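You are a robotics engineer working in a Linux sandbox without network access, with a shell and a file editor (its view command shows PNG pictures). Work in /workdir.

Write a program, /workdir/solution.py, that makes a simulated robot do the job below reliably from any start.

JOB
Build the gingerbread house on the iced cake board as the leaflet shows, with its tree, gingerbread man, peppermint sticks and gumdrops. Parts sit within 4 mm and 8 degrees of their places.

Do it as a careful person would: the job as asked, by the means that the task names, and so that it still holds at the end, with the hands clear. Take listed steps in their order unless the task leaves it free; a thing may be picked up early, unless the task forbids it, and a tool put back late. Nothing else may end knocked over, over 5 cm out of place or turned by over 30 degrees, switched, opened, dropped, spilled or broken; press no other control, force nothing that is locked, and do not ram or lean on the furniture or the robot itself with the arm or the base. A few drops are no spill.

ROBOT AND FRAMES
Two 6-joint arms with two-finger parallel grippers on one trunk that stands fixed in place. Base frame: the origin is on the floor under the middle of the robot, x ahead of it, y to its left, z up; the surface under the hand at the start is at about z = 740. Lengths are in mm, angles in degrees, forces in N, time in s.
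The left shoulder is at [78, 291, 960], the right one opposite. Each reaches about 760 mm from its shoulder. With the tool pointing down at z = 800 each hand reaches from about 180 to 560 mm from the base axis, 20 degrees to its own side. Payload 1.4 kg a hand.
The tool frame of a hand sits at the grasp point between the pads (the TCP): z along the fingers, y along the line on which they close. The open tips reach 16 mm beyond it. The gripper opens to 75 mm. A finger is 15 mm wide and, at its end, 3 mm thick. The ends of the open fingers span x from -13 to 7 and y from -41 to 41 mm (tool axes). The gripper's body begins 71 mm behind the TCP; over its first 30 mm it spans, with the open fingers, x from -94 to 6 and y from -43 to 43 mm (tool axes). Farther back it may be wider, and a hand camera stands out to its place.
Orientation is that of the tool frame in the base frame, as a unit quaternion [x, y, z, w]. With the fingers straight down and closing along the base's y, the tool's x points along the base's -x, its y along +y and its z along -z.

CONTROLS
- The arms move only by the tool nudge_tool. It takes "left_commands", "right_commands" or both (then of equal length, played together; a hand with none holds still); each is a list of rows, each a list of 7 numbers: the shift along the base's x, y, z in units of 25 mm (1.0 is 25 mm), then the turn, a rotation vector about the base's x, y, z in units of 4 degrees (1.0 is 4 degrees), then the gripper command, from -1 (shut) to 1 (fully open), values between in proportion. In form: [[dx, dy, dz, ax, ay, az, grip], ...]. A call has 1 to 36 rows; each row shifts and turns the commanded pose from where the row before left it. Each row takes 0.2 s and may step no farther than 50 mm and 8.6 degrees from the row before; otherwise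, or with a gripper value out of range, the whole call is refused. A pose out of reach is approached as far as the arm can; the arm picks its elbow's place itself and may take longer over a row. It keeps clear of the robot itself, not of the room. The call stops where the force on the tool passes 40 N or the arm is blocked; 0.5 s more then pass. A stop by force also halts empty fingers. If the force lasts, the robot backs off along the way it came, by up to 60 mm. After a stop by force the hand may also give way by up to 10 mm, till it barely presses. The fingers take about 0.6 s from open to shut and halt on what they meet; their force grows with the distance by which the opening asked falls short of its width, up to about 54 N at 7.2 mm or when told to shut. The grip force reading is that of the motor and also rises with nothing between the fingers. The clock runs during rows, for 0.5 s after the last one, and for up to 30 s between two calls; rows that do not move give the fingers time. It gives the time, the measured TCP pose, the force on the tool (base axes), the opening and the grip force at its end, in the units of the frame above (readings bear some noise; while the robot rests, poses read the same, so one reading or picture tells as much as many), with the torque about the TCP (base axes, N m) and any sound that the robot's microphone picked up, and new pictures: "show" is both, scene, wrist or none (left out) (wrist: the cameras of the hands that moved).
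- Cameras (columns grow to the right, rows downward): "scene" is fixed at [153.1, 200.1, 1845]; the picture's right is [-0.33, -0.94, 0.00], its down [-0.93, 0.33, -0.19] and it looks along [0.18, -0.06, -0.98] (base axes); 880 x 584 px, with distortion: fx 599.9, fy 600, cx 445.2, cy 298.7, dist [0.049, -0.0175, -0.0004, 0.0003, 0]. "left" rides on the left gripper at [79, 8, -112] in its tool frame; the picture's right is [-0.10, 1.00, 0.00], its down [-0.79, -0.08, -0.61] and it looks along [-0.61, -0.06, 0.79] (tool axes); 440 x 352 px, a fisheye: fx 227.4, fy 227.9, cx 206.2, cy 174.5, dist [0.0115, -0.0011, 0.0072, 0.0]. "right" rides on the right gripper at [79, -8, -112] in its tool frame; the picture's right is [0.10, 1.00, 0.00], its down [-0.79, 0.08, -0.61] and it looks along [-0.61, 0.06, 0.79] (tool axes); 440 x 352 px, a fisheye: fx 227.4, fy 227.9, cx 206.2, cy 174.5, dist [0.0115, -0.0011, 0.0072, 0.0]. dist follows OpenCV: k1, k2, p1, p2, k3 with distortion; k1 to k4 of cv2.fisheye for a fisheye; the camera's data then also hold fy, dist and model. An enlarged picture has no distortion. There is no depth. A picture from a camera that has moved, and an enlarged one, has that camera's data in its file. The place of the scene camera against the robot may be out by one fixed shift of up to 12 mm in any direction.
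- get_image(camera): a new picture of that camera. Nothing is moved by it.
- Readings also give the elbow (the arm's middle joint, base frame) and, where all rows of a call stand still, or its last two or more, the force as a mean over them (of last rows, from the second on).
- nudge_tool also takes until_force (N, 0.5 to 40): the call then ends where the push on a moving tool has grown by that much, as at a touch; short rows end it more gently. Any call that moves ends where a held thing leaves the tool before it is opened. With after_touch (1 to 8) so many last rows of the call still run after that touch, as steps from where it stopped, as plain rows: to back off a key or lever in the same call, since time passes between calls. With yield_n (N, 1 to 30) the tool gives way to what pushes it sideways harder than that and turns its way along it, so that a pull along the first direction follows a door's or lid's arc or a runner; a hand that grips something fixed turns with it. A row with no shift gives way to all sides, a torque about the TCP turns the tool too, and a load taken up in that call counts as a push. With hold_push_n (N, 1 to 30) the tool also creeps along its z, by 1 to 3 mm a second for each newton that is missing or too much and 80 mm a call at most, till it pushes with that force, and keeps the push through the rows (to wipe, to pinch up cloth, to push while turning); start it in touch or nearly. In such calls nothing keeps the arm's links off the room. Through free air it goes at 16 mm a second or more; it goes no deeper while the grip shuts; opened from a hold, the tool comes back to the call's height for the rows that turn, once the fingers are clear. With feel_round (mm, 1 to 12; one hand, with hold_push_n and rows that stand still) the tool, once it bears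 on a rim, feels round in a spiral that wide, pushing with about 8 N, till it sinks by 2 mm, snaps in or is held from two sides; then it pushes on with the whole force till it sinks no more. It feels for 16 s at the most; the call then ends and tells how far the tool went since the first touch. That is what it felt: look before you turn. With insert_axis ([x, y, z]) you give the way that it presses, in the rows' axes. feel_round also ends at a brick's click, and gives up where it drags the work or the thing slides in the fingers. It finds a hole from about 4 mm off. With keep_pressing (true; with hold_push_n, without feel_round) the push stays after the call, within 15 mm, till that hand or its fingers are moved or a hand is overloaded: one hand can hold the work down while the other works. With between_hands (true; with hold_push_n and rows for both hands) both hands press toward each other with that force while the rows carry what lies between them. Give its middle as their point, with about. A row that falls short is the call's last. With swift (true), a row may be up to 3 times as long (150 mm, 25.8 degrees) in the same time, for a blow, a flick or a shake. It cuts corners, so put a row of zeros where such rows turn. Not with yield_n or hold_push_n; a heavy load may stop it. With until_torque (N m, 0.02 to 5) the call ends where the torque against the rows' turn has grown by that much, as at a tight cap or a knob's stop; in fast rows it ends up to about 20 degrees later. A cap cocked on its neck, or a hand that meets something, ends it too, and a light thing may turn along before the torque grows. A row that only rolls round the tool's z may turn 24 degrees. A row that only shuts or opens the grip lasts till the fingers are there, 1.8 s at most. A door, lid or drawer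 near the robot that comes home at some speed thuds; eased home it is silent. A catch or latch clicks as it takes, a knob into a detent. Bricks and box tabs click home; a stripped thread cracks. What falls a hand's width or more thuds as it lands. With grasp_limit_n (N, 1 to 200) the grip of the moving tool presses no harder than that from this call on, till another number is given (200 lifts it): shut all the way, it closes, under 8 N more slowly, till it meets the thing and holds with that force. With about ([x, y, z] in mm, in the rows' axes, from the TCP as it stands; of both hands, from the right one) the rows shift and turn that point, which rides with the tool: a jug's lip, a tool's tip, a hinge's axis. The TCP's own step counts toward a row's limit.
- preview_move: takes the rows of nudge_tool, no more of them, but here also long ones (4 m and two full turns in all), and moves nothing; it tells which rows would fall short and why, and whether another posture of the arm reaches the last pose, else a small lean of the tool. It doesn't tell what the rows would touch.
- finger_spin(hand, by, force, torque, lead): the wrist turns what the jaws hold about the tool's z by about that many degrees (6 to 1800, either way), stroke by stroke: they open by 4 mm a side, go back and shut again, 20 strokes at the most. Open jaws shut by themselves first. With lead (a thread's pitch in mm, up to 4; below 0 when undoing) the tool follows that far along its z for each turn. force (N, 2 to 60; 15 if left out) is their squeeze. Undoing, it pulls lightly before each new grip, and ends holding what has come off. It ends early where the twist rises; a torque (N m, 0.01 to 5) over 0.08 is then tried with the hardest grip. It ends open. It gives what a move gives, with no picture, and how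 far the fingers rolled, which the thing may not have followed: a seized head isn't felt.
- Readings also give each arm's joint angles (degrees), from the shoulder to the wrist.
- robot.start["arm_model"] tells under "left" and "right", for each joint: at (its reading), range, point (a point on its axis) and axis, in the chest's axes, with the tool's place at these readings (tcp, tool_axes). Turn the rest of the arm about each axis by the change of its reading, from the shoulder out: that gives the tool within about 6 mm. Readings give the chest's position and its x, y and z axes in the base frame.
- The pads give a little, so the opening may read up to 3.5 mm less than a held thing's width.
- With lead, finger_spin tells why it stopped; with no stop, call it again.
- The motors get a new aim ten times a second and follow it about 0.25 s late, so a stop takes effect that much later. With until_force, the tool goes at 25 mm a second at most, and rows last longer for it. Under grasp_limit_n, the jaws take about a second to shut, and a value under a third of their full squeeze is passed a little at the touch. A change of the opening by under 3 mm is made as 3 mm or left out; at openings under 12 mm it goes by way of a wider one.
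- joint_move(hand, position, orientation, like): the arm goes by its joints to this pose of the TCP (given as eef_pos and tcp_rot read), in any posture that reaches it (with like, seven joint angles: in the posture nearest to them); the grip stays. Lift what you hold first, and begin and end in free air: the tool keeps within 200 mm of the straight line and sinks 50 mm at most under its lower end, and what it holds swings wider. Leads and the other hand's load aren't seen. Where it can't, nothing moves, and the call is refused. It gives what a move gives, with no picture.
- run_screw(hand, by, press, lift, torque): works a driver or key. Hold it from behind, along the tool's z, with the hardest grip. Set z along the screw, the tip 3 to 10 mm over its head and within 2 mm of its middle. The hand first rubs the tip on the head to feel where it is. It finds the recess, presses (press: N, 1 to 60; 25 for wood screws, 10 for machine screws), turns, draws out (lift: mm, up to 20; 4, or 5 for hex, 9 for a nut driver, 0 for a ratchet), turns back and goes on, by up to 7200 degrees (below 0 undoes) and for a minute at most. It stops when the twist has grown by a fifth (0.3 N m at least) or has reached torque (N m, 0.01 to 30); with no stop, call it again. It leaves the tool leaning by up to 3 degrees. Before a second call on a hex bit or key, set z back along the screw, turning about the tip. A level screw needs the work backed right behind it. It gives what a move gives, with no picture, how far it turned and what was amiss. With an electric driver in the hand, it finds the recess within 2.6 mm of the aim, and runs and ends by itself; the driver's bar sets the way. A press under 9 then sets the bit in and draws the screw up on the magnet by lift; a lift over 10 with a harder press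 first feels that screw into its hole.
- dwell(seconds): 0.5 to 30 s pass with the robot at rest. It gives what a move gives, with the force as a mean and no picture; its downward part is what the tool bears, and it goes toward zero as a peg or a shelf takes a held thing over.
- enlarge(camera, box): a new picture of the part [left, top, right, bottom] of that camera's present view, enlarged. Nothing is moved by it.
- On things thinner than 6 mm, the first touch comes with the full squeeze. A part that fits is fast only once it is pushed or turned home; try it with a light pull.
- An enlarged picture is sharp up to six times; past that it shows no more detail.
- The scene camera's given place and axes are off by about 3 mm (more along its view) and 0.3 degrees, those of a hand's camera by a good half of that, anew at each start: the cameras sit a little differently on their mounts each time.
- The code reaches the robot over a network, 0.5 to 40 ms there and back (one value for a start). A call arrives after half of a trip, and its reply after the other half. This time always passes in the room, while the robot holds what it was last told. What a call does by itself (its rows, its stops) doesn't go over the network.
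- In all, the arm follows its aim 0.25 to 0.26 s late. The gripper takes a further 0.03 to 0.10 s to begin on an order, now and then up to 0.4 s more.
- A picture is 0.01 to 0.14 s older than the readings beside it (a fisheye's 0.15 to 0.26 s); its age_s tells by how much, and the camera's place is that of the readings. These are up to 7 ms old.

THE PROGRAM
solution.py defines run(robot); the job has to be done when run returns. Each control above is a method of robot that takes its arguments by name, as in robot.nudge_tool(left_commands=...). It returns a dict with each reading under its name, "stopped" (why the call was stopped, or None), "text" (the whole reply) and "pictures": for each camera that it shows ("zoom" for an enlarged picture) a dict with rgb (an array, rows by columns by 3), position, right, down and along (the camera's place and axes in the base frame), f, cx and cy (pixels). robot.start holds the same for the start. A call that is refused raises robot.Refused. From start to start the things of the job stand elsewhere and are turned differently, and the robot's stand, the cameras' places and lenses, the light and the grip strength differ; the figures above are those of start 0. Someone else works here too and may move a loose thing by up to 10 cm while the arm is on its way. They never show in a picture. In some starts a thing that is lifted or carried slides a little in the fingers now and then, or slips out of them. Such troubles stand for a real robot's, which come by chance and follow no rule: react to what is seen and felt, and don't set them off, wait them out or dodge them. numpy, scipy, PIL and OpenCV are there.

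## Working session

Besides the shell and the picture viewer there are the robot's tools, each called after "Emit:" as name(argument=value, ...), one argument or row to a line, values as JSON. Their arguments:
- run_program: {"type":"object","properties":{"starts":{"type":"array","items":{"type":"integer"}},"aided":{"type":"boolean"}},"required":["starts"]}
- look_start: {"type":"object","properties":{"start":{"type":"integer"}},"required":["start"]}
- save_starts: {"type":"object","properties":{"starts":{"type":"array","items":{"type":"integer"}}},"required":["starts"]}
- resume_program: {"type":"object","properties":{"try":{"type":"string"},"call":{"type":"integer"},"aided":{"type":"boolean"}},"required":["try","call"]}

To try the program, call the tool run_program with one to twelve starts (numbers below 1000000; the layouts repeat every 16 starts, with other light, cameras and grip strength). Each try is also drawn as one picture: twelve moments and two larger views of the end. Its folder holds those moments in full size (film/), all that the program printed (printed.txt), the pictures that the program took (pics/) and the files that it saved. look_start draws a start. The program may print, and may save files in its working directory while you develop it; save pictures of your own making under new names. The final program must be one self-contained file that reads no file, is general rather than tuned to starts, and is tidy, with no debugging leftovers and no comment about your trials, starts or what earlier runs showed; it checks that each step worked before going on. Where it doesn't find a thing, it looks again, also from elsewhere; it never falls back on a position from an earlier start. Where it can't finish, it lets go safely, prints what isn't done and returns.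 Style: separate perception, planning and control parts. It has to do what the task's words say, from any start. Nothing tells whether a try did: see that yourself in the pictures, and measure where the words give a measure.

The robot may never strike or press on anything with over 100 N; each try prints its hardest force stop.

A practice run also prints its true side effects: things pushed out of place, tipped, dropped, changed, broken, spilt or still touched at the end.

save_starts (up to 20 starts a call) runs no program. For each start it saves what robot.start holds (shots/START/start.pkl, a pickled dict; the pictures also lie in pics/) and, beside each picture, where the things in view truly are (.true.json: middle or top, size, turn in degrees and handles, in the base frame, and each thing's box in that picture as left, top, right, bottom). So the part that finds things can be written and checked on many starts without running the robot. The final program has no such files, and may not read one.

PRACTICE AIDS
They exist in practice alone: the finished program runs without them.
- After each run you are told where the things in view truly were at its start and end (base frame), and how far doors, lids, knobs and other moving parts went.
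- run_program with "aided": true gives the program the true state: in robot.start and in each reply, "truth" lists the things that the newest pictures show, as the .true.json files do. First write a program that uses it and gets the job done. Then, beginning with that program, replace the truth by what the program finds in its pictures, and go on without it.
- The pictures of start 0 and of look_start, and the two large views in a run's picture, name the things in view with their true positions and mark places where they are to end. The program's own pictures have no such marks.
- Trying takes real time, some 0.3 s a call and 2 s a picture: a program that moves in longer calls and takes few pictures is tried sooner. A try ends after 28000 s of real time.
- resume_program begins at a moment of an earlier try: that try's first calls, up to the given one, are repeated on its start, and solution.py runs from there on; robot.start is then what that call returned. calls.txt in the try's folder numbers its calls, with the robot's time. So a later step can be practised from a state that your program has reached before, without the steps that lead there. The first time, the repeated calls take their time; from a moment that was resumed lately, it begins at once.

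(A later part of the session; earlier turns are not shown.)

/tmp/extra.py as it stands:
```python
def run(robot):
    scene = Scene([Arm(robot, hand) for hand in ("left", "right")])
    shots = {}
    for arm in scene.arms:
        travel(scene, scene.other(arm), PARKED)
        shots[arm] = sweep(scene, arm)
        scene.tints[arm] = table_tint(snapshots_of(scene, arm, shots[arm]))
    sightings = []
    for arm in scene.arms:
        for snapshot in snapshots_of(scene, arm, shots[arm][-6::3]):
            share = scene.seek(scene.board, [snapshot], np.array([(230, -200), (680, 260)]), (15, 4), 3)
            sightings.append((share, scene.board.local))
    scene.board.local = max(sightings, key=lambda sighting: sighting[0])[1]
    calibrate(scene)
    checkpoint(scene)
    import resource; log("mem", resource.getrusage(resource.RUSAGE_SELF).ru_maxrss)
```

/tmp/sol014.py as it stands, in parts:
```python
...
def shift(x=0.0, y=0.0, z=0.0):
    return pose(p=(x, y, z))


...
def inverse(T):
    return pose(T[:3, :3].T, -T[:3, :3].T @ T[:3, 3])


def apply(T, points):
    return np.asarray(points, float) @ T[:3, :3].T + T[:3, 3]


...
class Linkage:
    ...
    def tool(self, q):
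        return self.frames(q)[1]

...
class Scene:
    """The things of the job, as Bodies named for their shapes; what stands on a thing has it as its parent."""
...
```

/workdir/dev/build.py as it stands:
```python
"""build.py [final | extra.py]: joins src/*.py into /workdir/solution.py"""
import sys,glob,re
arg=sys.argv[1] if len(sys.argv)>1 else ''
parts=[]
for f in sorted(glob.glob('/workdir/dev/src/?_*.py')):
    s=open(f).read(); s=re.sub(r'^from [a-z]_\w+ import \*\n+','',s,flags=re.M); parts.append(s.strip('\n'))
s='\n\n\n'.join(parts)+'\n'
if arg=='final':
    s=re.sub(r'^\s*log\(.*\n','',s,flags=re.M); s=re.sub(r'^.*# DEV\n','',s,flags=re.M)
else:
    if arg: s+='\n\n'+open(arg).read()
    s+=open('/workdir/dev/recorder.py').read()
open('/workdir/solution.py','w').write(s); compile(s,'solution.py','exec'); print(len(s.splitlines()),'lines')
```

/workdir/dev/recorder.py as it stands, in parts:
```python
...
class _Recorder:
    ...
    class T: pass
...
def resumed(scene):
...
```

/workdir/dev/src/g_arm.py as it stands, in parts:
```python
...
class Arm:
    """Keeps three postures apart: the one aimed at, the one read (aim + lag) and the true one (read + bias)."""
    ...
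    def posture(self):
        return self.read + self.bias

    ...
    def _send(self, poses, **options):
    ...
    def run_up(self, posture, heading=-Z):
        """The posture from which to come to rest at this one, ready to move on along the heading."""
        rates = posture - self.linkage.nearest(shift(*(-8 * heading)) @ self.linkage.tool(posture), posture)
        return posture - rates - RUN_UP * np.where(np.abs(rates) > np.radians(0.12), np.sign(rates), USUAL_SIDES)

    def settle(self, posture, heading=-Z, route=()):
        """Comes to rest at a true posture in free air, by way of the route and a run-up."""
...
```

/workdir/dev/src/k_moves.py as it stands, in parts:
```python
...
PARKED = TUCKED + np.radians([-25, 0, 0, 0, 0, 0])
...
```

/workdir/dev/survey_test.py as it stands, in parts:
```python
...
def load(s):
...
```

```bash
cd /workdir/dev; cat > /tmp/x.py <<'E'
def run(robot):
    import pickle
    scene = Scene([Arm(robot, hand) for hand in ("left", "right")]); resumed(scene)
    arm = scene.arms[0]; out = []; L = arm.linkage
    scene.arms[1].settle(PARKED)
    B = np.radians([0.1, 0.4, 0.2, 0.5, 0.25, 0.2])
    for name, q in (('A', [46.7, 48, 48.9, 60.4, 106.9, 34.3]), ('B', [30, 33, 68, 65, 90, 0]), ('D', [46.7, 54, 35, 65, 80, -20])):
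        q = np.radians(q); T = L.tool(q); tip = apply(inverse(T), T[:3, 3] - 85 * Z)
        for g, ff, lat, step in ((0, 0, 0, 3), (0.5, 0, 0, 3), (0.9, 0, 0, 3), (0, 1, 0.7, 3), (0.5, 1, 0, 3), (0, 1, 0, 3), (0.5, 1, 0, 8)):
            arm.settle(q); T = L.tool(arm.read); last = arm.read.copy(); centre = None; trim = np.zeros(3)
            side = np.sign(q - arm.run_up(q)); centre = arm.lag + ff * B * side; es = []
            for h in [*range(step, 49, step), *range(48 - step, -1, -step)]:
                G = shift(z=-h) @ T; want = L.posture(G)
                side = np.clip(side + (want - last) / np.radians(0.15), -1, 1); last = want
                model = centre - ff * B * side
                arm._send([shift(*trim) @ L.tool(want - model)])
                centre = centre + g * (arm.read - want)
                e = apply(L.tool(arm.read), tip) - apply(G, tip); trim -= lat * e * (1, 1, 0)
                es.append(np.r_[e, np.degrees(arm.read - want)])
            out.append((name, (g, ff, lat, step), q, np.array(es)))
    pickle.dump(out, open('out.pkl', 'wb'))
E
./py build.py /tmp/x.py
cat > /tmp/a.py <<'E'
from tools import *
import sys
np.set_printoptions(suppress=True,precision=1,linewidth=200)
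for run in sys.argv[1:]:
    o=pickle.load(open(f'/workdir/runs/{run}/out.pkl','rb')); print(run)
    for name,s,q,e in o:
        h=-q[0]; r=e[:,0]*np.cos(h)+e[:,1]*np.sin(h); t=-e[:,0]*np.sin(h)+e[:,1]*np.cos(h); n=len(e)//2
        f=lambda v:'%.1f/%.1f'%(np.sqrt(np.mean(v**2)),np.abs(v).max())
        print(name,s,'down r',f(r[:n]),'t',f(t[:n]),'z',f(e[:n,2]),'| up r',f(r[n:]),'t',f(t[n:]),'z',f(e[n:,2]))
E
```

```text
1992 lines
```

Emit:
run_program(
  starts=[32,45],
)

```text
start 32: the program ran to its end; ended at 514 s after 634 calls; force stops 0; side effects: none; picture: runs/024_start32/film.png
truly, at the start (base frame, mm): iced cake board middle [421.0, 13.0, 752.0], turned 173.0 degrees; gingerbread wall middle [360.0, 250.0, 779.0], turned -95.0 degrees; doorway gable middle [463.0, 241.0, 801.0], turned -95.0 degrees; tree half middle [487.0, 419.0, 789.0], turned -97.0 degrees; gingerbread roof middle [351.0, -426.0, 752.0], turned -160.0 degrees; gingerbread wall middle [411.0, 246.0, 779.0], turned -95.0 degrees; window gable middle [515.0, 237.0, 801.0], turned -95.0 degrees; tree half middle [539.0, 412.0, 789.0], turned -97.0 degrees; gingerbread roof middle [395.0, -206.0, 752.0], turned 1.0 degrees; gingerbread door cookie middle [384.0, 432.0, 773.0], turned -97.0 degrees; gingerbread man middle [436.0, 426.0, 778.0], turned -97.0 degrees; gingerbread chimney middle [479.0, -453.0, 763.0], turned -34.0 degrees; peppermint stick middle [478.0, -202.0, 775.0], turned -91.0 degrees; peppermint stick middle [478.0, -242.0, 775.0], turned -91.0 degrees; red gumdrop middle [288.0, -185.0, 750.0], turned -28.0 degrees; green gumdrop middle [467.0, -304.0, 750.0], turned -119.0 degrees
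truly, at the end (base frame, mm): iced cake board middle [421.0, 13.0, 752.0], turned 173.0 degrees; gingerbread wall middle [360.0, 250.0, 779.0], turned -95.0 degrees; doorway gable middle [463.0, 241.0, 801.0], turned -95.0 degrees; tree half middle [487.0, 419.0, 789.0], turned -97.0 degrees; gingerbread roof middle [351.0, -426.0, 752.0], turned -160.0 degrees; gingerbread wall middle [411.0, 246.0, 779.0], turned -95.0 degrees; window gable middle [515.0, 237.0, 801.0], turned -95.0 degrees; tree half middle [539.0, 412.0, 789.0], turned -97.0 degrees; gingerbread roof middle [395.0, -206.0, 752.0], turned 1.0 degrees; gingerbread door cookie middle [384.0, 432.0, 773.0], turned -97.0 degrees; gingerbread man middle [436.0, 426.0, 778.0], turned -97.0 degrees; gingerbread chimney middle [479.0, -453.0, 763.0], turned -34.0 degrees; peppermint stick middle [478.0, -202.0, 775.0], turned -91.0 degrees; peppermint stick middle [478.0, -242.0, 775.0], turned -91.0 degrees; red gumdrop middle [288.0, -185.0, 750.0], turned -28.0 degrees; green gumdrop middle [467.0, -304.0, 750.0], turned -119.0 degrees

start 45: the program ran to its end; ended at 523 s after 634 calls; force stops 0; side effects: none; picture: runs/024_start45/film.png
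truly, at the start (base frame, mm): iced cake board middle [425.0, 20.0, 752.0], turned 8.0 degrees; gingerbread wall middle [343.0, 247.0, 779.0], turned -94.0 degrees; doorway gable middle [447.0, 240.0, 801.0], turned -94.0 degrees; tree half middle [424.0, 438.0, 789.0], turned -61.0 degrees; gingerbread roof middle [340.0, -295.0, 752.0], turned -177.0 degrees; gingerbread wall middle [395.0, 243.0, 779.0], turned -94.0 degrees; window gable middle [499.0, 236.0, 801.0], turned -94.0 degrees; tree half middle [470.0, 463.0, 789.0], turned -61.0 degrees; gingerbread roof middle [465.0, -230.0, 752.0], turned 18.0 degrees; gingerbread door cookie middle [333.0, 388.0, 773.0], turned -61.0 degrees; gingerbread man middle [379.0, 413.0, 778.0], turned -61.0 degrees; gingerbread chimney middle [376.0, -408.0, 763.0], turned -13.0 degrees; peppermint stick middle [563.0, -243.0, 775.0], turned -92.0 degrees; peppermint stick middle [561.0, -283.0, 775.0], turned -92.0 degrees; red gumdrop middle [507.0, -347.0, 750.0], turned -174.0 degrees; green gumdrop middle [559.0, -185.0, 750.0], turned 89.0 degrees
truly, at the end (base frame, mm): iced cake board middle [425.0, 20.0, 752.0], turned 8.0 degrees; gingerbread wall middle [343.0, 247.0, 779.0], turned -94.0 degrees; doorway gable middle [447.0, 240.0, 801.0], turned -94.0 degrees; tree half middle [424.0, 438.0, 789.0], turned -61.0 degrees; gingerbread roof middle [340.0, -295.0, 752.0], turned -177.0 degrees; gingerbread wall middle [395.0, 243.0, 779.0], turned -94.0 degrees; window gable middle [499.0, 236.0, 801.0], turned -94.0 degrees; tree half middle [470.0, 463.0, 789.0], turned -61.0 degrees; gingerbread roof middle [465.0, -230.0, 752.0], turned 18.0 degrees; gingerbread door cookie middle [333.0, 388.0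, 773.0], turned -61.0 degrees; gingerbread man middle [379.0, 413.0, 778.0], turned -61.0 degrees; gingerbread chimney middle [376.0, -408.0, 763.0], turned -13.0 degrees; peppermint stick middle [563.0, -243.0, 775.0], turned -92.0 degrees; peppermint stick middle [561.0, -283.0, 775.0], turned -92.0 degrees; red gumdrop middle [507.0, -347.0, 750.0], turned -174.0 degrees; green gumdrop middle [559.0, -185.0, 750.0], turned 89.0 degrees
```

```bash
cd /workdir/dev; ./py /tmp/a.py 024_start32 024_start45
```

```text
024_start32
A (0, 0, 0, 3) down r 1.7/2.9 t 0.9/1.6 z 1.9/3.3 | up r 4.9/6.3 t 1.0/1.3 z 2.2/4.1
A (0.5, 0, 0, 3) down r 0.8/1.5 t 0.7/1.7 z 1.3/2.6 | up r 1.8/5.3 t 0.7/1.3 z 1.5/2.7
A (0.9, 0, 0, 3) down r 1.0/2.1 t 0.6/1.5 z 1.8/4.6 | up r 1.1/3.3 t 0.8/1.7 z 1.5/3.1
A (0, 1, 0.7, 3) down r 1.9/5.7 t 0.5/1.1 z 1.7/5.4 | up r 1.4/4.8 t 0.6/1.2 z 1.7/2.7
A (0.5, 1, 0, 3) down r 1.0/2.3 t 0.5/1.2 z 1.4/2.5 | up r 1.4/2.5 t 0.6/1.0 z 1.7/3.2
A (0, 1, 0, 3) down r 1.0/2.5 t 0.6/1.0 z 0.9/1.5 | up r 1.9/3.5 t 0.6/1.1 z 2.3/3.9
A (0.5, 1, 0, 8) down r 1.1/1.7 t 0.8/1.8 z 1.5/2.2 | up r 2.2/3.7 t 0.6/0.8 z 3.1/5.9
B (0, 0, 0, 3) down r 0.9/1.5 t 1.1/1.7 z 1.7/3.7 | up r 3.3/4.5 t 1.2/1.9 z 1.3/2.6
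B (0.5, 0, 0, 3) down r 0.7/1.8 t 0.5/1.2 z 0.9/2.4 | up r 1.4/3.4 t 0.5/1.2 z 1.9/4.3
B (0.9, 0, 0, 3) down r 0.9/1.9 t 0.7/1.7 z 1.2/2.4 | up r 1.5/2.7 t 0.8/2.0 z 1.4/2.2
B (0, 1, 0.7, 3) down r 0.5/1.4 t 0.5/1.5 z 1.7/3.2 | up r 0.7/1.5 t 0.5/0.8 z 1.7/2.6
B (0.5, 1, 0, 3) down r 1.1/2.6 t 0.4/0.9 z 1.3/3.6 | up r 1.1/2.0 t 0.5/1.1 z 1.6/3.8
B (0, 1, 0, 3) down r 0.9/1.8 t 0.7/1.1 z 1.0/1.9 | up r 0.7/1.4 t 0.6/1.1 z 1.2/3.3
B (0.5, 1, 0, 8) down r 1.2/2.3 t 0.6/1.1 z 1.2/2.2 | up r 2.1/4.8 t 0.5/0.8 z 1.2/2.3
D (0, 0, 0, 3) down r 1.3/2.1 t 0.8/1.4 z 1.0/2.0 | up r 5.1/6.6 t 0.7/1.1 z 3.9/6.2
D (0.5, 0, 0, 3) down r 1.0/2.4 t 0.3/0.9 z 1.5/4.4 | up r 2.4/5.3 t 0.5/1.0 z 2.1/4.5
D (0.9, 0, 0, 3) down r 2.1/5.1 t 0.6/1.2 z 2.6/5.6 | up r 2.2/6.5 t 0.5/1.2 z 2.0/4.4
D (0, 1, 0.7, 3) down r 0.8/1.4 t 0.4/0.9 z 1.3/2.5 | up r 0.8/1.3 t 0.5/1.0 z 2.3/4.6
D (0.5, 1, 0, 3) down r 1.3/3.0 t 0.7/1.5 z 1.8/3.8 | up r 1.4/3.3 t 0.6/1.5 z 1.9/3.7
D (0, 1, 0, 3) down r 1.0/2.3 t 0.5/1.2 z 1.1/2.2 | up r 1.1/2.0 t 0.9/1.6 z 0.9/1.8
D (0.5, 1, 0, 8) down r 1.6/2.6 t 0.6/1.2 z 2.7/6.1 | up r 2.1/4.9 t 0.7/1.4 z 2.6/4.4
024_start45
A (0, 0, 0, 3) down r 0.7/1.3 t 0.2/0.5 z 1.3/3.4 | up r 5.3/7.1 t 0.3/0.7 z 2.3/3.9
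A (0.5, 0, 0, 3) down r 0.9/1.6 t 0.6/1.6 z 1.5/2.9 | up r 2.0/6.7 t 0.4/1.0 z 2.2/4.9
A (0.9, 0, 0, 3) down r 0.9/2.1 t 0.6/1.4 z 1.7/3.3 | up r 1.7/3.7 t 0.4/0.9 z 1.7/3.9
A (0, 1, 0.7, 3) down r 0.6/1.3 t 0.3/0.6 z 1.2/2.3 | up r 1.4/3.7 t 0.3/0.7 z 1.9/3.2
A (0.5, 1, 0, 3) down r 1.0/2.3 t 0.4/0.8 z 1.5/3.7 | up r 1.4/3.6 t 0.4/1.0 z 1.9/4.4
A (0, 1, 0, 3) down r 0.7/1.5 t 0.5/0.8 z 1.8/3.5 | up r 2.5/3.8 t 0.5/1.1 z 2.1/4.2
A (0.5, 1, 0, 8) down r 1.0/1.7 t 0.3/0.6 z 0.8/1.9 | up r 2.4/4.8 t 0.4/0.6 z 1.1/2.4
B (0, 0, 0, 3) down r 0.7/1.4 t 0.8/1.4 z 2.0/3.9 | up r 4.8/6.0 t 1.0/1.4 z 0.8/1.9
B (0.5, 0, 0, 3) down r 0.7/1.6 t 0.5/0.8 z 1.0/2.2 | up r 1.7/4.5 t 0.4/0.7 z 1.7/4.3
B (0.9, 0, 0, 3) down r 0.8/1.8 t 0.6/1.2 z 0.9/2.2 | up r 1.1/2.7 t 0.4/0.6 z 1.5/3.5
B (0, 1, 0.7, 3) down r 1.0/1.8 t 0.4/0.7 z 1.4/2.2 | up r 0.8/1.8 t 0.3/0.6 z 0.8/1.9
B (0.5, 1, 0, 3) down r 0.5/1.0 t 0.4/0.9 z 0.7/1.1 | up r 1.1/3.6 t 0.4/0.7 z 1.6/4.3
B (0, 1, 0, 3) down r 1.3/2.3 t 0.4/0.9 z 1.3/1.9 | up r 1.2/2.1 t 0.3/0.5 z 0.8/1.3
B (0.5, 1, 0, 8) down r 1.0/1.6 t 0.3/0.6 z 1.2/2.7 | up r 2.2/4.8 t 0.7/1.5 z 1.2/2.1
D (0, 0, 0, 3) down r 0.7/1.3 t 0.5/0.7 z 0.8/1.2 | up r 7.5/9.3 t 0.4/0.9 z 4.8/7.8
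D (0.5, 0, 0, 3) down r 0.6/1.3 t 0.3/0.5 z 0.6/1.1 | up r 2.2/6.4 t 0.5/1.0 z 1.9/5.4
D (0.9, 0, 0, 3) down r 2.9/7.8 t 0.5/1.0 z 3.1/6.6 | up r 1.9/6.1 t 0.3/0.6 z 1.9/4.4
D (0, 1, 0.7, 3) down r 1.0/1.8 t 0.4/1.0 z 1.6/4.7 | up r 0.7/1.9 t 0.3/0.6 z 1.5/2.8
D (0.5, 1, 0, 3) down r 0.6/0.9 t 0.5/1.3 z 1.0/2.2 | up r 1.3/2.7 t 0.4/0.9 z 1.6/2.9
D (0, 1, 0, 3) down r 0.7/1.5 t 0.4/0.6 z 0.6/1.3 | up r 2.6/4.2 t 1.1/1.8 z 1.3/3.9
D (0.5, 1, 0, 8) down r 1.3/2.5 t 0.3/0.7 z 0.6/0.9 | up r 2.6/5.3 t 0.6/0.9 z 1.3/2.7
```

```bash
cd /workdir/dev
cat lg.sh; for s in 33 34; do echo "=== $s"; grep -n "PLAN\|SET\|JAM\|LOST\|INTERR\|Trouble" ../runs/019_start$s/log.txt | cut -c1-170; done
```

```text
#!/bin/bash
# lg.sh RUN first last [all]: the log between two calls
pat='board \(\(|  look|bases'; [ -n "$4" ] && pat='^$'
awk -v a=$2 -v b=$3 '{n=substr($1,2)+0; if (substr($1,1,1)!="[") n=last; last=n} n>=a && n<=b' /workdir/runs/$1/log.txt | grep -vE "$pat" | sed -E 's/^\[([0-9]+) [0-9]+s\] +/\1 /; s/-0\.0/0/g; s/\.0([] ,)])/\1/g; s/\.00//g' | cut -c1-${W:-170}
=== 33
37:[79 165s] PLAN wall left 0.60 0 [-0.2 0.0 -1.0 1.2 -0.0 57.9]
57:[111 225s]   SET wall [0.4 -1.1 -1.0 -0.1 0.2 0.6] TRUE ([2.3 1.0 0.0],1,0)
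59:[112 226s] PLAN wall left 0.50 0 [0.1 -0.0 -1.0 -0.6 0.0 58.0]
79:[145 293s]   SET wall [0.3 -0.5 -0.2 -0.0 0.1 -0.0] TRUE ([1.4 0.3 0.0],0,0)
81:[146 295s] PLAN door left 4.20 0 [0.0 0.5 -0.9 -0.0 -3.5 35.1]
101:[177 345s]   SET door [0.4 0.1 -0.4 0.4 0.1 -0.7] TRUE ([0.2 -1.9 0.0],1,0)
103:[178 347s] PLAN window gable left 0.50 0 [-0.3 0.0 -1.0 1.8 -0.0 90.8]
129:[219 407s]   SET window gable [-0.1 -0.3 -1.6 1.5 -0.4 1.2] TRUE ([0.6 -1.6 -0.5],1,0)
131:[220 408s] PLAN doorway gable left 0.20 0 [-0.1 0.0 -1.0 0.6 -0.0 89.0]
159:[261 461s]   SET doorway gable [-0.7 -0.2 -2.4 0.4 -0.6 0.6] TRUE ([0.6 -0.2 -0.5],1,0)
161:[262 463s] PLAN roof right 0.30 0 [0.0 0.0 -1.0 -0.0 -0.0 23.0]
184:[290 518s]   JAM
194:[302 531s]   JAM
204:[314 544s]   JAM
223:[335 567s]   JAM
236:[350 583s]   JAM
246:[366 600s]   SET roof [0.3 3.4 -1.6 0.2 -0.3 0.2] TRUE ([-0.9 2.6 -1.6],0,38)
248:[367 602s] PLAN roof left 2.30 0 [0.6 -0.4 -0.7 -4.3 2.5 20.9]
250:[370 613s] LOST lost sight of the roof
252:[372 615s] PLAN roof left 2.30 0 [0.6 -0.4 -0.7 -4.3 2.5 20.9]
254:[374 619s] LOST lost sight of the roof
256:[376 621s] PLAN roof left 2.30 0 [-0.6 0.4 -0.7 4.3 -2.5 20.9]
258:[378 625s] LOST lost sight of the roof
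260:[380 627s] PLAN roof left 2.30 0 [-0.6 0.4 -0.7 4.3 -2.5 20.9]
263:[384 634s] LOST lost sight of the roof
276:    raise Trouble(f"the {steps[0].name} cannot be taken")
277:<run_path>.Trouble: the roof cannot be taken
=== 34
36:[79 167s] PLAN wall left 0.50 0 [0.3 0.0 -1.0 -1.8 0.0 57.8]
54:[108 226s]   SET wall [0.8 -0.5 -0.6 -1.0 0.2 -0.0] TRUE ([0.4 0.9 0.0],0,0)
56:[109 228s] PLAN wall left 0.10 0 [0.0 0.0 -1.0 -0.0 0.0 49.0]
80:[147 285s]   SET wall [-0.1 0.3 -1.5 -0.1 -0.0 -0.3] TRUE ([0.4 1.4 0.0],0,0)
82:[148 287s] PLAN door left 3.30 0 [0.0 0.1 -1.0 -0.0 -0.6 36.0]
102:[177 335s]   SET door [0.2 0.2 -0.8 -0.3 0.4 -2.7] TRUE ([-0.4 1.3 0.0],0,0)
104:[178 336s] PLAN window gable left 0.80 3 [0.2 0.0 -1.0 -1.2 0.0 90.9]
132:[220 396s]   SET window gable [-1.1 2.2 -2.4 1.4 0.6 0.1] TRUE ([-0.5 -0.3 -0.5],0,1)
134:[221 397s] PLAN doorway gable left 0.70 0 [0.3 0.0 -0.9 -2.4 0.0 88.6]
153:[249 451s]   JAM
165:[267 471s]   JAM
171:[276 480s]   JAM
185:[297 502s]   JAM
201:[321 529s]   JAM
219:[348 557s]   JAM
238:[379 591s]   SET doorway gable [1.9 -0.1 -1.3 -0.6 0.0 0.1] TRUE ([2.8 0.6 -0.5],0,0)
240:[380 593s] PLAN roof left 2.60 0 [-0.7 0.4 -0.6 4.6 -2.7 20.5]
261:[406 647s]   JAM
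274:[421 663s]   JAM
287:[440 683s]   SET roof [-2.1 0.4 -0.6 1.6 -0.4 1.2] TRUE ([-2.6 1.3 -0.3],2,38)
289:[441 685s] PLAN roof right 0.30 0 [0.0 0.0 -1.0 -0.0 -0.0 23.0]
318:[475 750s]   JAM
337:[496 773s]   JAM
353:[514 793s]   JAM
366:[529 809s]   JAM
382:[547 828s]   JAM
395:[566 848s]   SET roof [-0.8 -1.5 -1.0 0.1 -1.4 1.1] TRUE ([0.5 -3.6 -2.7],0,38)
397:[567 850s] PLAN lower tree half left 1.00 0 [-0.4 0.0 -0.9 14.0 -0.0 69.3]
419:[602 910s]   SET lower tree half [-0.7 1.2 -0.5 1.7 1.2 0.6] TRUE ([0.1 1.7 0.0],0,0)
421:[603 912s] PLAN chimney right 0.70 0 [0.4 0.0 -0.9 -3.0 0.0 45.3]
425:[607 920s] LOST lost sight of the chimney
427:[609 923s] PLAN chimney right 0.70 0 [-0.4 0.0 -0.9 3.0 -0.0 45.3]
445:[627 953s] LOST lost sight of the chimney
447:[629 957s] PLAN chimney right 0.70 0 [-0.4 0.0 -0.9 3.0 -0.0 45.3]
465:[647 987s] LOST lost sight of the chimney
467:[650 993s] PLAN chimney right 0.70 0 [-0.4 0.0 -0.9 3.0 -0.0 45.3]
484:[668 1026s] INTERRUPTED right None (right hand out of reach, approached as far as the arm can: row 1 (row 1: joint 6 at its end (1 is at the shoulder); short by 0.0 m
```

```bash
cd /workdir/dev; ./lg.sh 019_start33 262 390 all | grep -v "board ((" | cut -c1-200 | tail -75; ls ../runs/019_start33/fits | tail -5
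```

```text
281 hover 13.50 [-2.7 -2.9 13.6 0 0.4 0.4] [3.1 3.2] TRUE ([-2.6 -0.7 13.6],1,37)
284 bases ([-1.6 -0.4 -2.4],[-0.7 -2.3 -1.7])
284 hover 13.50 [2.1 1.5 14.4 -0.1 -0.2 -0.2] [2.3 1.6] TRUE ([2.4 3.3 13.5],0,38)
287 bases ([-1.6 -0.3 -2.4],[-0.7 -2.2 -1.7])
287 hover 13.50 [-0.7 -0.3 13.2 -0.1 0 0.1] [0.8 0.4] TRUE ([-1 1.3 12.4],0,38)
290 down 6 [-1.3 -1.5 6.8 -2.5 2.3 1.4] lag [-1.6 -0.8 0.3] TRUE ([-0.9 0.3 6],1,35)
290 JAM
296 bases ([-1.7 0 -2.4],[-0.7 -2.2 -1.7])
296 hover 13.50 [-0.3 1.1 15 0.1 0.3 -0.1] [0.3 1.2] TRUE ([-0.5 2.3 14.6],0,37)
299 bases ([-1.7 0 -2.4],[-0.7 -2.1 -1.7])
299 hover 13.50 [0.2 0.6 14.5 -0.1 0.1 -0.1] [0.3 0.6] TRUE ([0.3 2.3 14],0,38)
302 down 6 [-0.4 -0.6 5.9 -2.3 2.3 1.6] lag [-0.1 -0.5 0.1] TRUE ([-0.1 1.3 5.4],2,35)
302 JAM
308 bases ([-1.8 0.2 -2.4],[-0.7 -2.1 -1.7])
308 hover 13.50 [-0.8 0.7 15.8 -0.2 -0.1 -0.2] [1 0.9] TRUE ([-0.5 2.3 14.6],0,38)
311 bases ([-1.8 0.2 -2.4],[-0.7 -2 -1.7])
311 hover 13.50 [0.1 -0.1 13.4 0.1 0.1 0.1] [0.1 0.1] TRUE ([0.4 1.3 12.6],0,37)
314 down 6 [-0.9 -1.5 5.5 -2.2 1.9 1.8] lag [-0.5 -1.8 -0.7] TRUE ([-0.7 0.3 4.6],2,35)
314 JAM
320 bases ([-1.9 0.2 -2.4],[-0.7 -1.9 -1.7])
320 hover 13.50 [-2.3 0.6 13.4 0 0.6 0.4] [2.8 0.9] TRUE ([-1.8 2.3 13],1,37)
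323 bases ([-1.9 0.2 -2.4],[-0.7 -1.9 -1.7])
323 hover 13.50 [-0.7 -1.2 13.8 -0.3 0 0] [0.7 1.3] TRUE ([-0.4 -0.7 13.2],1,37)
326 bases ([-1.9 0.1 -2.4],[-0.7 -1.8 -1.7])
326 hover 13.50 [1.1 1.5 14.7 0.6 -0.2 -0.1] [1.2 1.6] TRUE ([1.7 2.3 14.2],0,38)
329 bases ([-1.9 0.1 -2.4],[-0.6 -1.8 -1.7])
329 hover 13.50 [1.7 0.4 13.5 0.3 -0.2 0] [1.7 0.5] TRUE ([2.6 1.3 12.1],0,38)
332 bases ([-1.9 0.1 -2.4],[-0.6 -1.7 -1.7])
332 hover 13.50 [0.4 0.8 14.2 -0.1 0 -0.3] [0.8 1] TRUE ([1 2.3 13.4],0,37)
335 down 6 [-0.1 -1.3 6.4 -1.8 1.3 1.2] lag [-0.5 -1.3 0] TRUE ([-0.1 0.3 5.4],1,36)
335 JAM
341 bases ([-1.9 0.1 -2.4],[-0.6 -1.7 -1.7])
341 hover 13.50 [-2.1 -0.1 15.8 0.1 0.4 0.2] [2.4 0.2] TRUE ([-1.3 1.3 15.2],1,37)
344 bases ([-1.9 0.1 -2.4],[-0.5 -1.6 -1.6])
344 hover 13.50 [-0.3 0.8 12.4 0.2 -0.2 0.2] [0.6 1] TRUE ([0.6 1.3 11.2],1,38)
347 bases ([-1.9 0.1 -2.4],[-0.5 -1.5 -1.6])
347 hover 13.50 [-0.5 -0.1 13.7 0.1 0.1 0.1] [0.5 0.1] TRUE ([0.4 1.3 12.6],0,37)
350 down 6 [0.2 -0.8 7.1 -1.4 1.9 1.5] lag [0 -1.1 0.5] TRUE ([1.3 0.3 5.6],1,35)
350 JAM
356 bases ([-2 0.1 -2.4],[-0.4 -1.3 -1.6])
356 hover 13.50 [-0.2 0.3 14.8 0.3 0.1 0.4] [0.6 0.5] TRUE ([0.3 1.3 14],1,37)
359 down 6 [-0.5 2.6 7.3 0 0.2 0.9] lag [-0.8 1.8 0.6] TRUE ([-0.3 3.3 6.8],1,37)
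362 down -2 [1.8 2.5 0.6 -2.5 -0.5 1] lag [0.7 3.1 3.2] TRUE ([1.6 3.6 1.6],-1,38)
366 SET roof [0.3 3.4 -1.6 0.2 -0.3 0.2] TRUE ([-0.9 2.6 -1.6],0,38)
367 STATE 367 cpu 156.09
367 PLAN roof left 2.30 0 [0.6 -0.4 -0.7 -4.3 2.5 20.9]
370 look roof (71,0.35) (71,0.35) hand [2.7 0 3.2] thing [-7.1 4.2] 1.10
370 LOST lost sight of the roof
372 seek roof ((0.96,422,-209,-6))
372 PLAN roof left 2.30 0 [0.6 -0.4 -0.7 -4.3 2.5 20.9]
374 look roof (59,0.30) (59,0.30) hand [0.6 -0.3 0.6] thing [3.9 4.5] 5.70
374 LOST lost sight of the roof
376 seek roof ((0.99,421,-212,174))
376 PLAN roof left 2.30 0 [-0.6 0.4 -0.7 4.3 -2.5 20.9]
378 look roof (70,0.34) (70,0.34) hand [2.8 -0.1 3.5] thing [6.9 -7.7] 0.70
378 LOST lost sight of the roof
380 seek roof ((0.96,422,-210,174))
380 PLAN roof left 2.30 0 [-0.6 0.4 -0.7 4.3 -2.5 20.9]
382 look roof (67,0.32) (67,0.32) hand [3.1 -0.1 3.6] thing [6.8 -5.9] 0.80
384 look roof (44,0.20) (44,0.20) hand [0.1 -0.5 -0.2] thing [-1.6 -1.2] 0.70
384 LOST lost sight of the roof
386 seek roof ((0.96,422,-209,174))
Traceback (most recent call last):
  File "solution.py", line 1967, in run
    try: _run(_ROBOT)
         ~~~~^^^^^^^^
  File "solution.py", line 1844, in run
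    steps.remove(build(scene, steps))
                 ~~~~~^^^^^^^^^^^^^^
  File "solution.py", line 1960, in build
    checkpoint(scene); return _build(scene, steps)
                              ~~~~~~^^^^^^^^^^^^^^
  File "solution.py", line 1836, in build
    raise Trouble(f"the {steps[0].name} cannot be taken")
<run_path>.Trouble: the roof cannot be taken
0370.jpg
0374.jpg
0378.jpg
0382.jpg
0384.jpg
```

```bash
cd /workdir/dev; ./lg.sh 019_start34 603 670 all | cut -c1-200 | head -42; cat sheet.py
```

```text
603 STATE 603 cpu 235.16
603 PLAN chimney right 0.70 0 [0.4 0 -0.9 -3 0 45.3]
605 seek chimney ((0.91,416,-471,8),(0.46,413,-474,99))
605 look chimney (44,0.94) (44,0.94) hand [0.1 0 0.2] thing [-2.8 -1.8] -2.10
607 look chimney (0,0) (0,0) hand [0 0 0] thing [0 0] 00
607 LOST lost sight of the chimney
609 seek chimney ((0.33,428,-570,79),(0.94,429,-571,-175))
609 PLAN chimney right 0.70 0 [-0.4 0 -0.9 3 0 45.3]
611 seek chimney ((0.77,428,-569,8),(0.43,425,-573,98))
611 look chimney (36,0.78) (36,0.78) hand [0.3 0 0.7] thing [1.2 -2.4] -176.30
613 look chimney (60,0.90) (60,0.90) hand [-0.7 0.3 -2.2] thing [-0.9 1.4] -0.10
615 look chimney (59,0.76) (59,0.76) hand [-1.4 -0.1 -4.1] thing [-0.3 0.3] 0.10
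615 hover 10 [-6.8 -16.4 -9.7] [-0.8 0.3 -24.6]
616 RESYNC right [-0.2 -2 0 0.5 0.7 0]
617 look chimney (57,0.73) (57,0.73) hand [-0.3 -0.5 -2] thing [-0.2 -0.2] -0.10
617 hover 10 [-7 -16.3 -8.7] [-1.3 0 -24.6]
619 look chimney (48,0.63) (48,0.63) hand [-0.5 0.8 -1.6] thing [-0.4 0.6] -0.20
619 hover 10 [-7.3 -15.8 -7.7] [-1 -0.1 -24.6]
621 look chimney (42,0.54) (42,0.54) hand [-0.5 0 -0.7] thing [0.1 0.1] 0.10
621 hover 10 [-7.8 -15.4 -6.2] [-0.7 0.5 -24.2]
623 look chimney (41,0.51) (41,0.51) hand [-1 0.2 -0.5] thing [0.3 0.4] 0.20
623 hover 10 [-8.2 -14.8 -4.9] [-0.4 -0.2 -24.5]
625 look chimney (42,0.50) (42,0.50) hand [0.8 1.6 -1] thing [-0.3 0.2] 0.20
625 down [-7.6 -14.5 -6.8]
626 gripped 0 8.40
627 LOST lost sight of the chimney
629 seek chimney ((0.24,430,-562,30),(0.09,432,-563,120),(0.09,432,-564,120),(0.24,430,-564,-151),(0.14,431,-563,91),(0.61,430,-565,-176),(0.18,430,-558,150),(0.12,430,-5
629 PLAN chimney right 0.70 0 [-0.4 0 -0.9 3 0 45.3]
630 RESYNC right [0.7 -1 4.1 -3.8 1.2 -0.4]
631 seek chimney ((0.45,422,-569,9),(0.48,419,-567,99),(0.39,418,-571,11),(0.17,416,-567,118),(0.14,415,-565,61),(0.12,415,-566,153))
631 look chimney (24,0.46) (24,0.46) hand [0 0 0.1] thing [10.8 1.1] -84.90
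633 look chimney (25,0.47) (25,0.47) hand [-0.5 -0.7 -0.1] thing [1.4 -2.6] 0.40
635 look chimney (28,0.45) (28,0.45) hand [-1.4 -0.5 -0.7] thing [0.6 -0.3] 0.10
635 hover 10 [-2 1.9 -2.2] [0.3 -0.1 0.3]
637 look chimney (28,0.45) (28,0.45) hand [-0.5 0.1 -0.3] thing [0.2 0.1] 0.10
637 hover 10 [0.9 -1.5 0.5] [-0.2 0.3 0]
639 look chimney (28,0.44) (28,0.44) hand [0.4 -0.1 0.2] thing [-0.2 0] -0.10
639 hover 10 [1.1 -1.2 -0.4] [-0.3 -0.1 0.1]
641 look chimney (28,0.45) (28,0.45) hand [-0.4 0.2 -0.2] thing [0.2 0.1] 0
641 hover 10 [0.2 -1.3 -0.5] [-0.3 0.1 -0.1]
643 look chimney (28,0.45) (28,0.45) hand [-0.4 -0.6 -0.2] thing [0.2 -0.4] -0.10
643 hover 10 [0.1 -0.3 1.3] [-0.3 0.2 0]
"""sheet.py RUN first last [step] : contact sheet of the fit overlays"""
from tools import *
import sys,os
run=glob.glob('/workdir/runs/'+sys.argv[1])[0]; want=sys.argv[2:]
fs=sorted(glob.glob(run+'/fits/*.jpg'))
def ok(n):
    for w in want:
        a,_,b=w.partition('-')
        if int(a)<=n<=int(b or a): return True
ims=[]
for f in fs:
    n=int(os.path.basename(f)[:4])
    if ok(n):
        im=cv2.imread(f)
        for k in range(im.shape[1]//440):
            t=im[:,440*k:440*k+440].copy(); cv2.putText(t,str(n),(4,18),0,0.6,(0,255,255),2); ims.append(t)
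n=len(ims); cols=min(n,4 if n>6 else 3); grid(ims,cols,(440,440) if n<=6 else (380,380))
```

```bash
cd /workdir/dev; ./py sheet.py 019_start33 290 370 374 384
```

```text
(no output)
```

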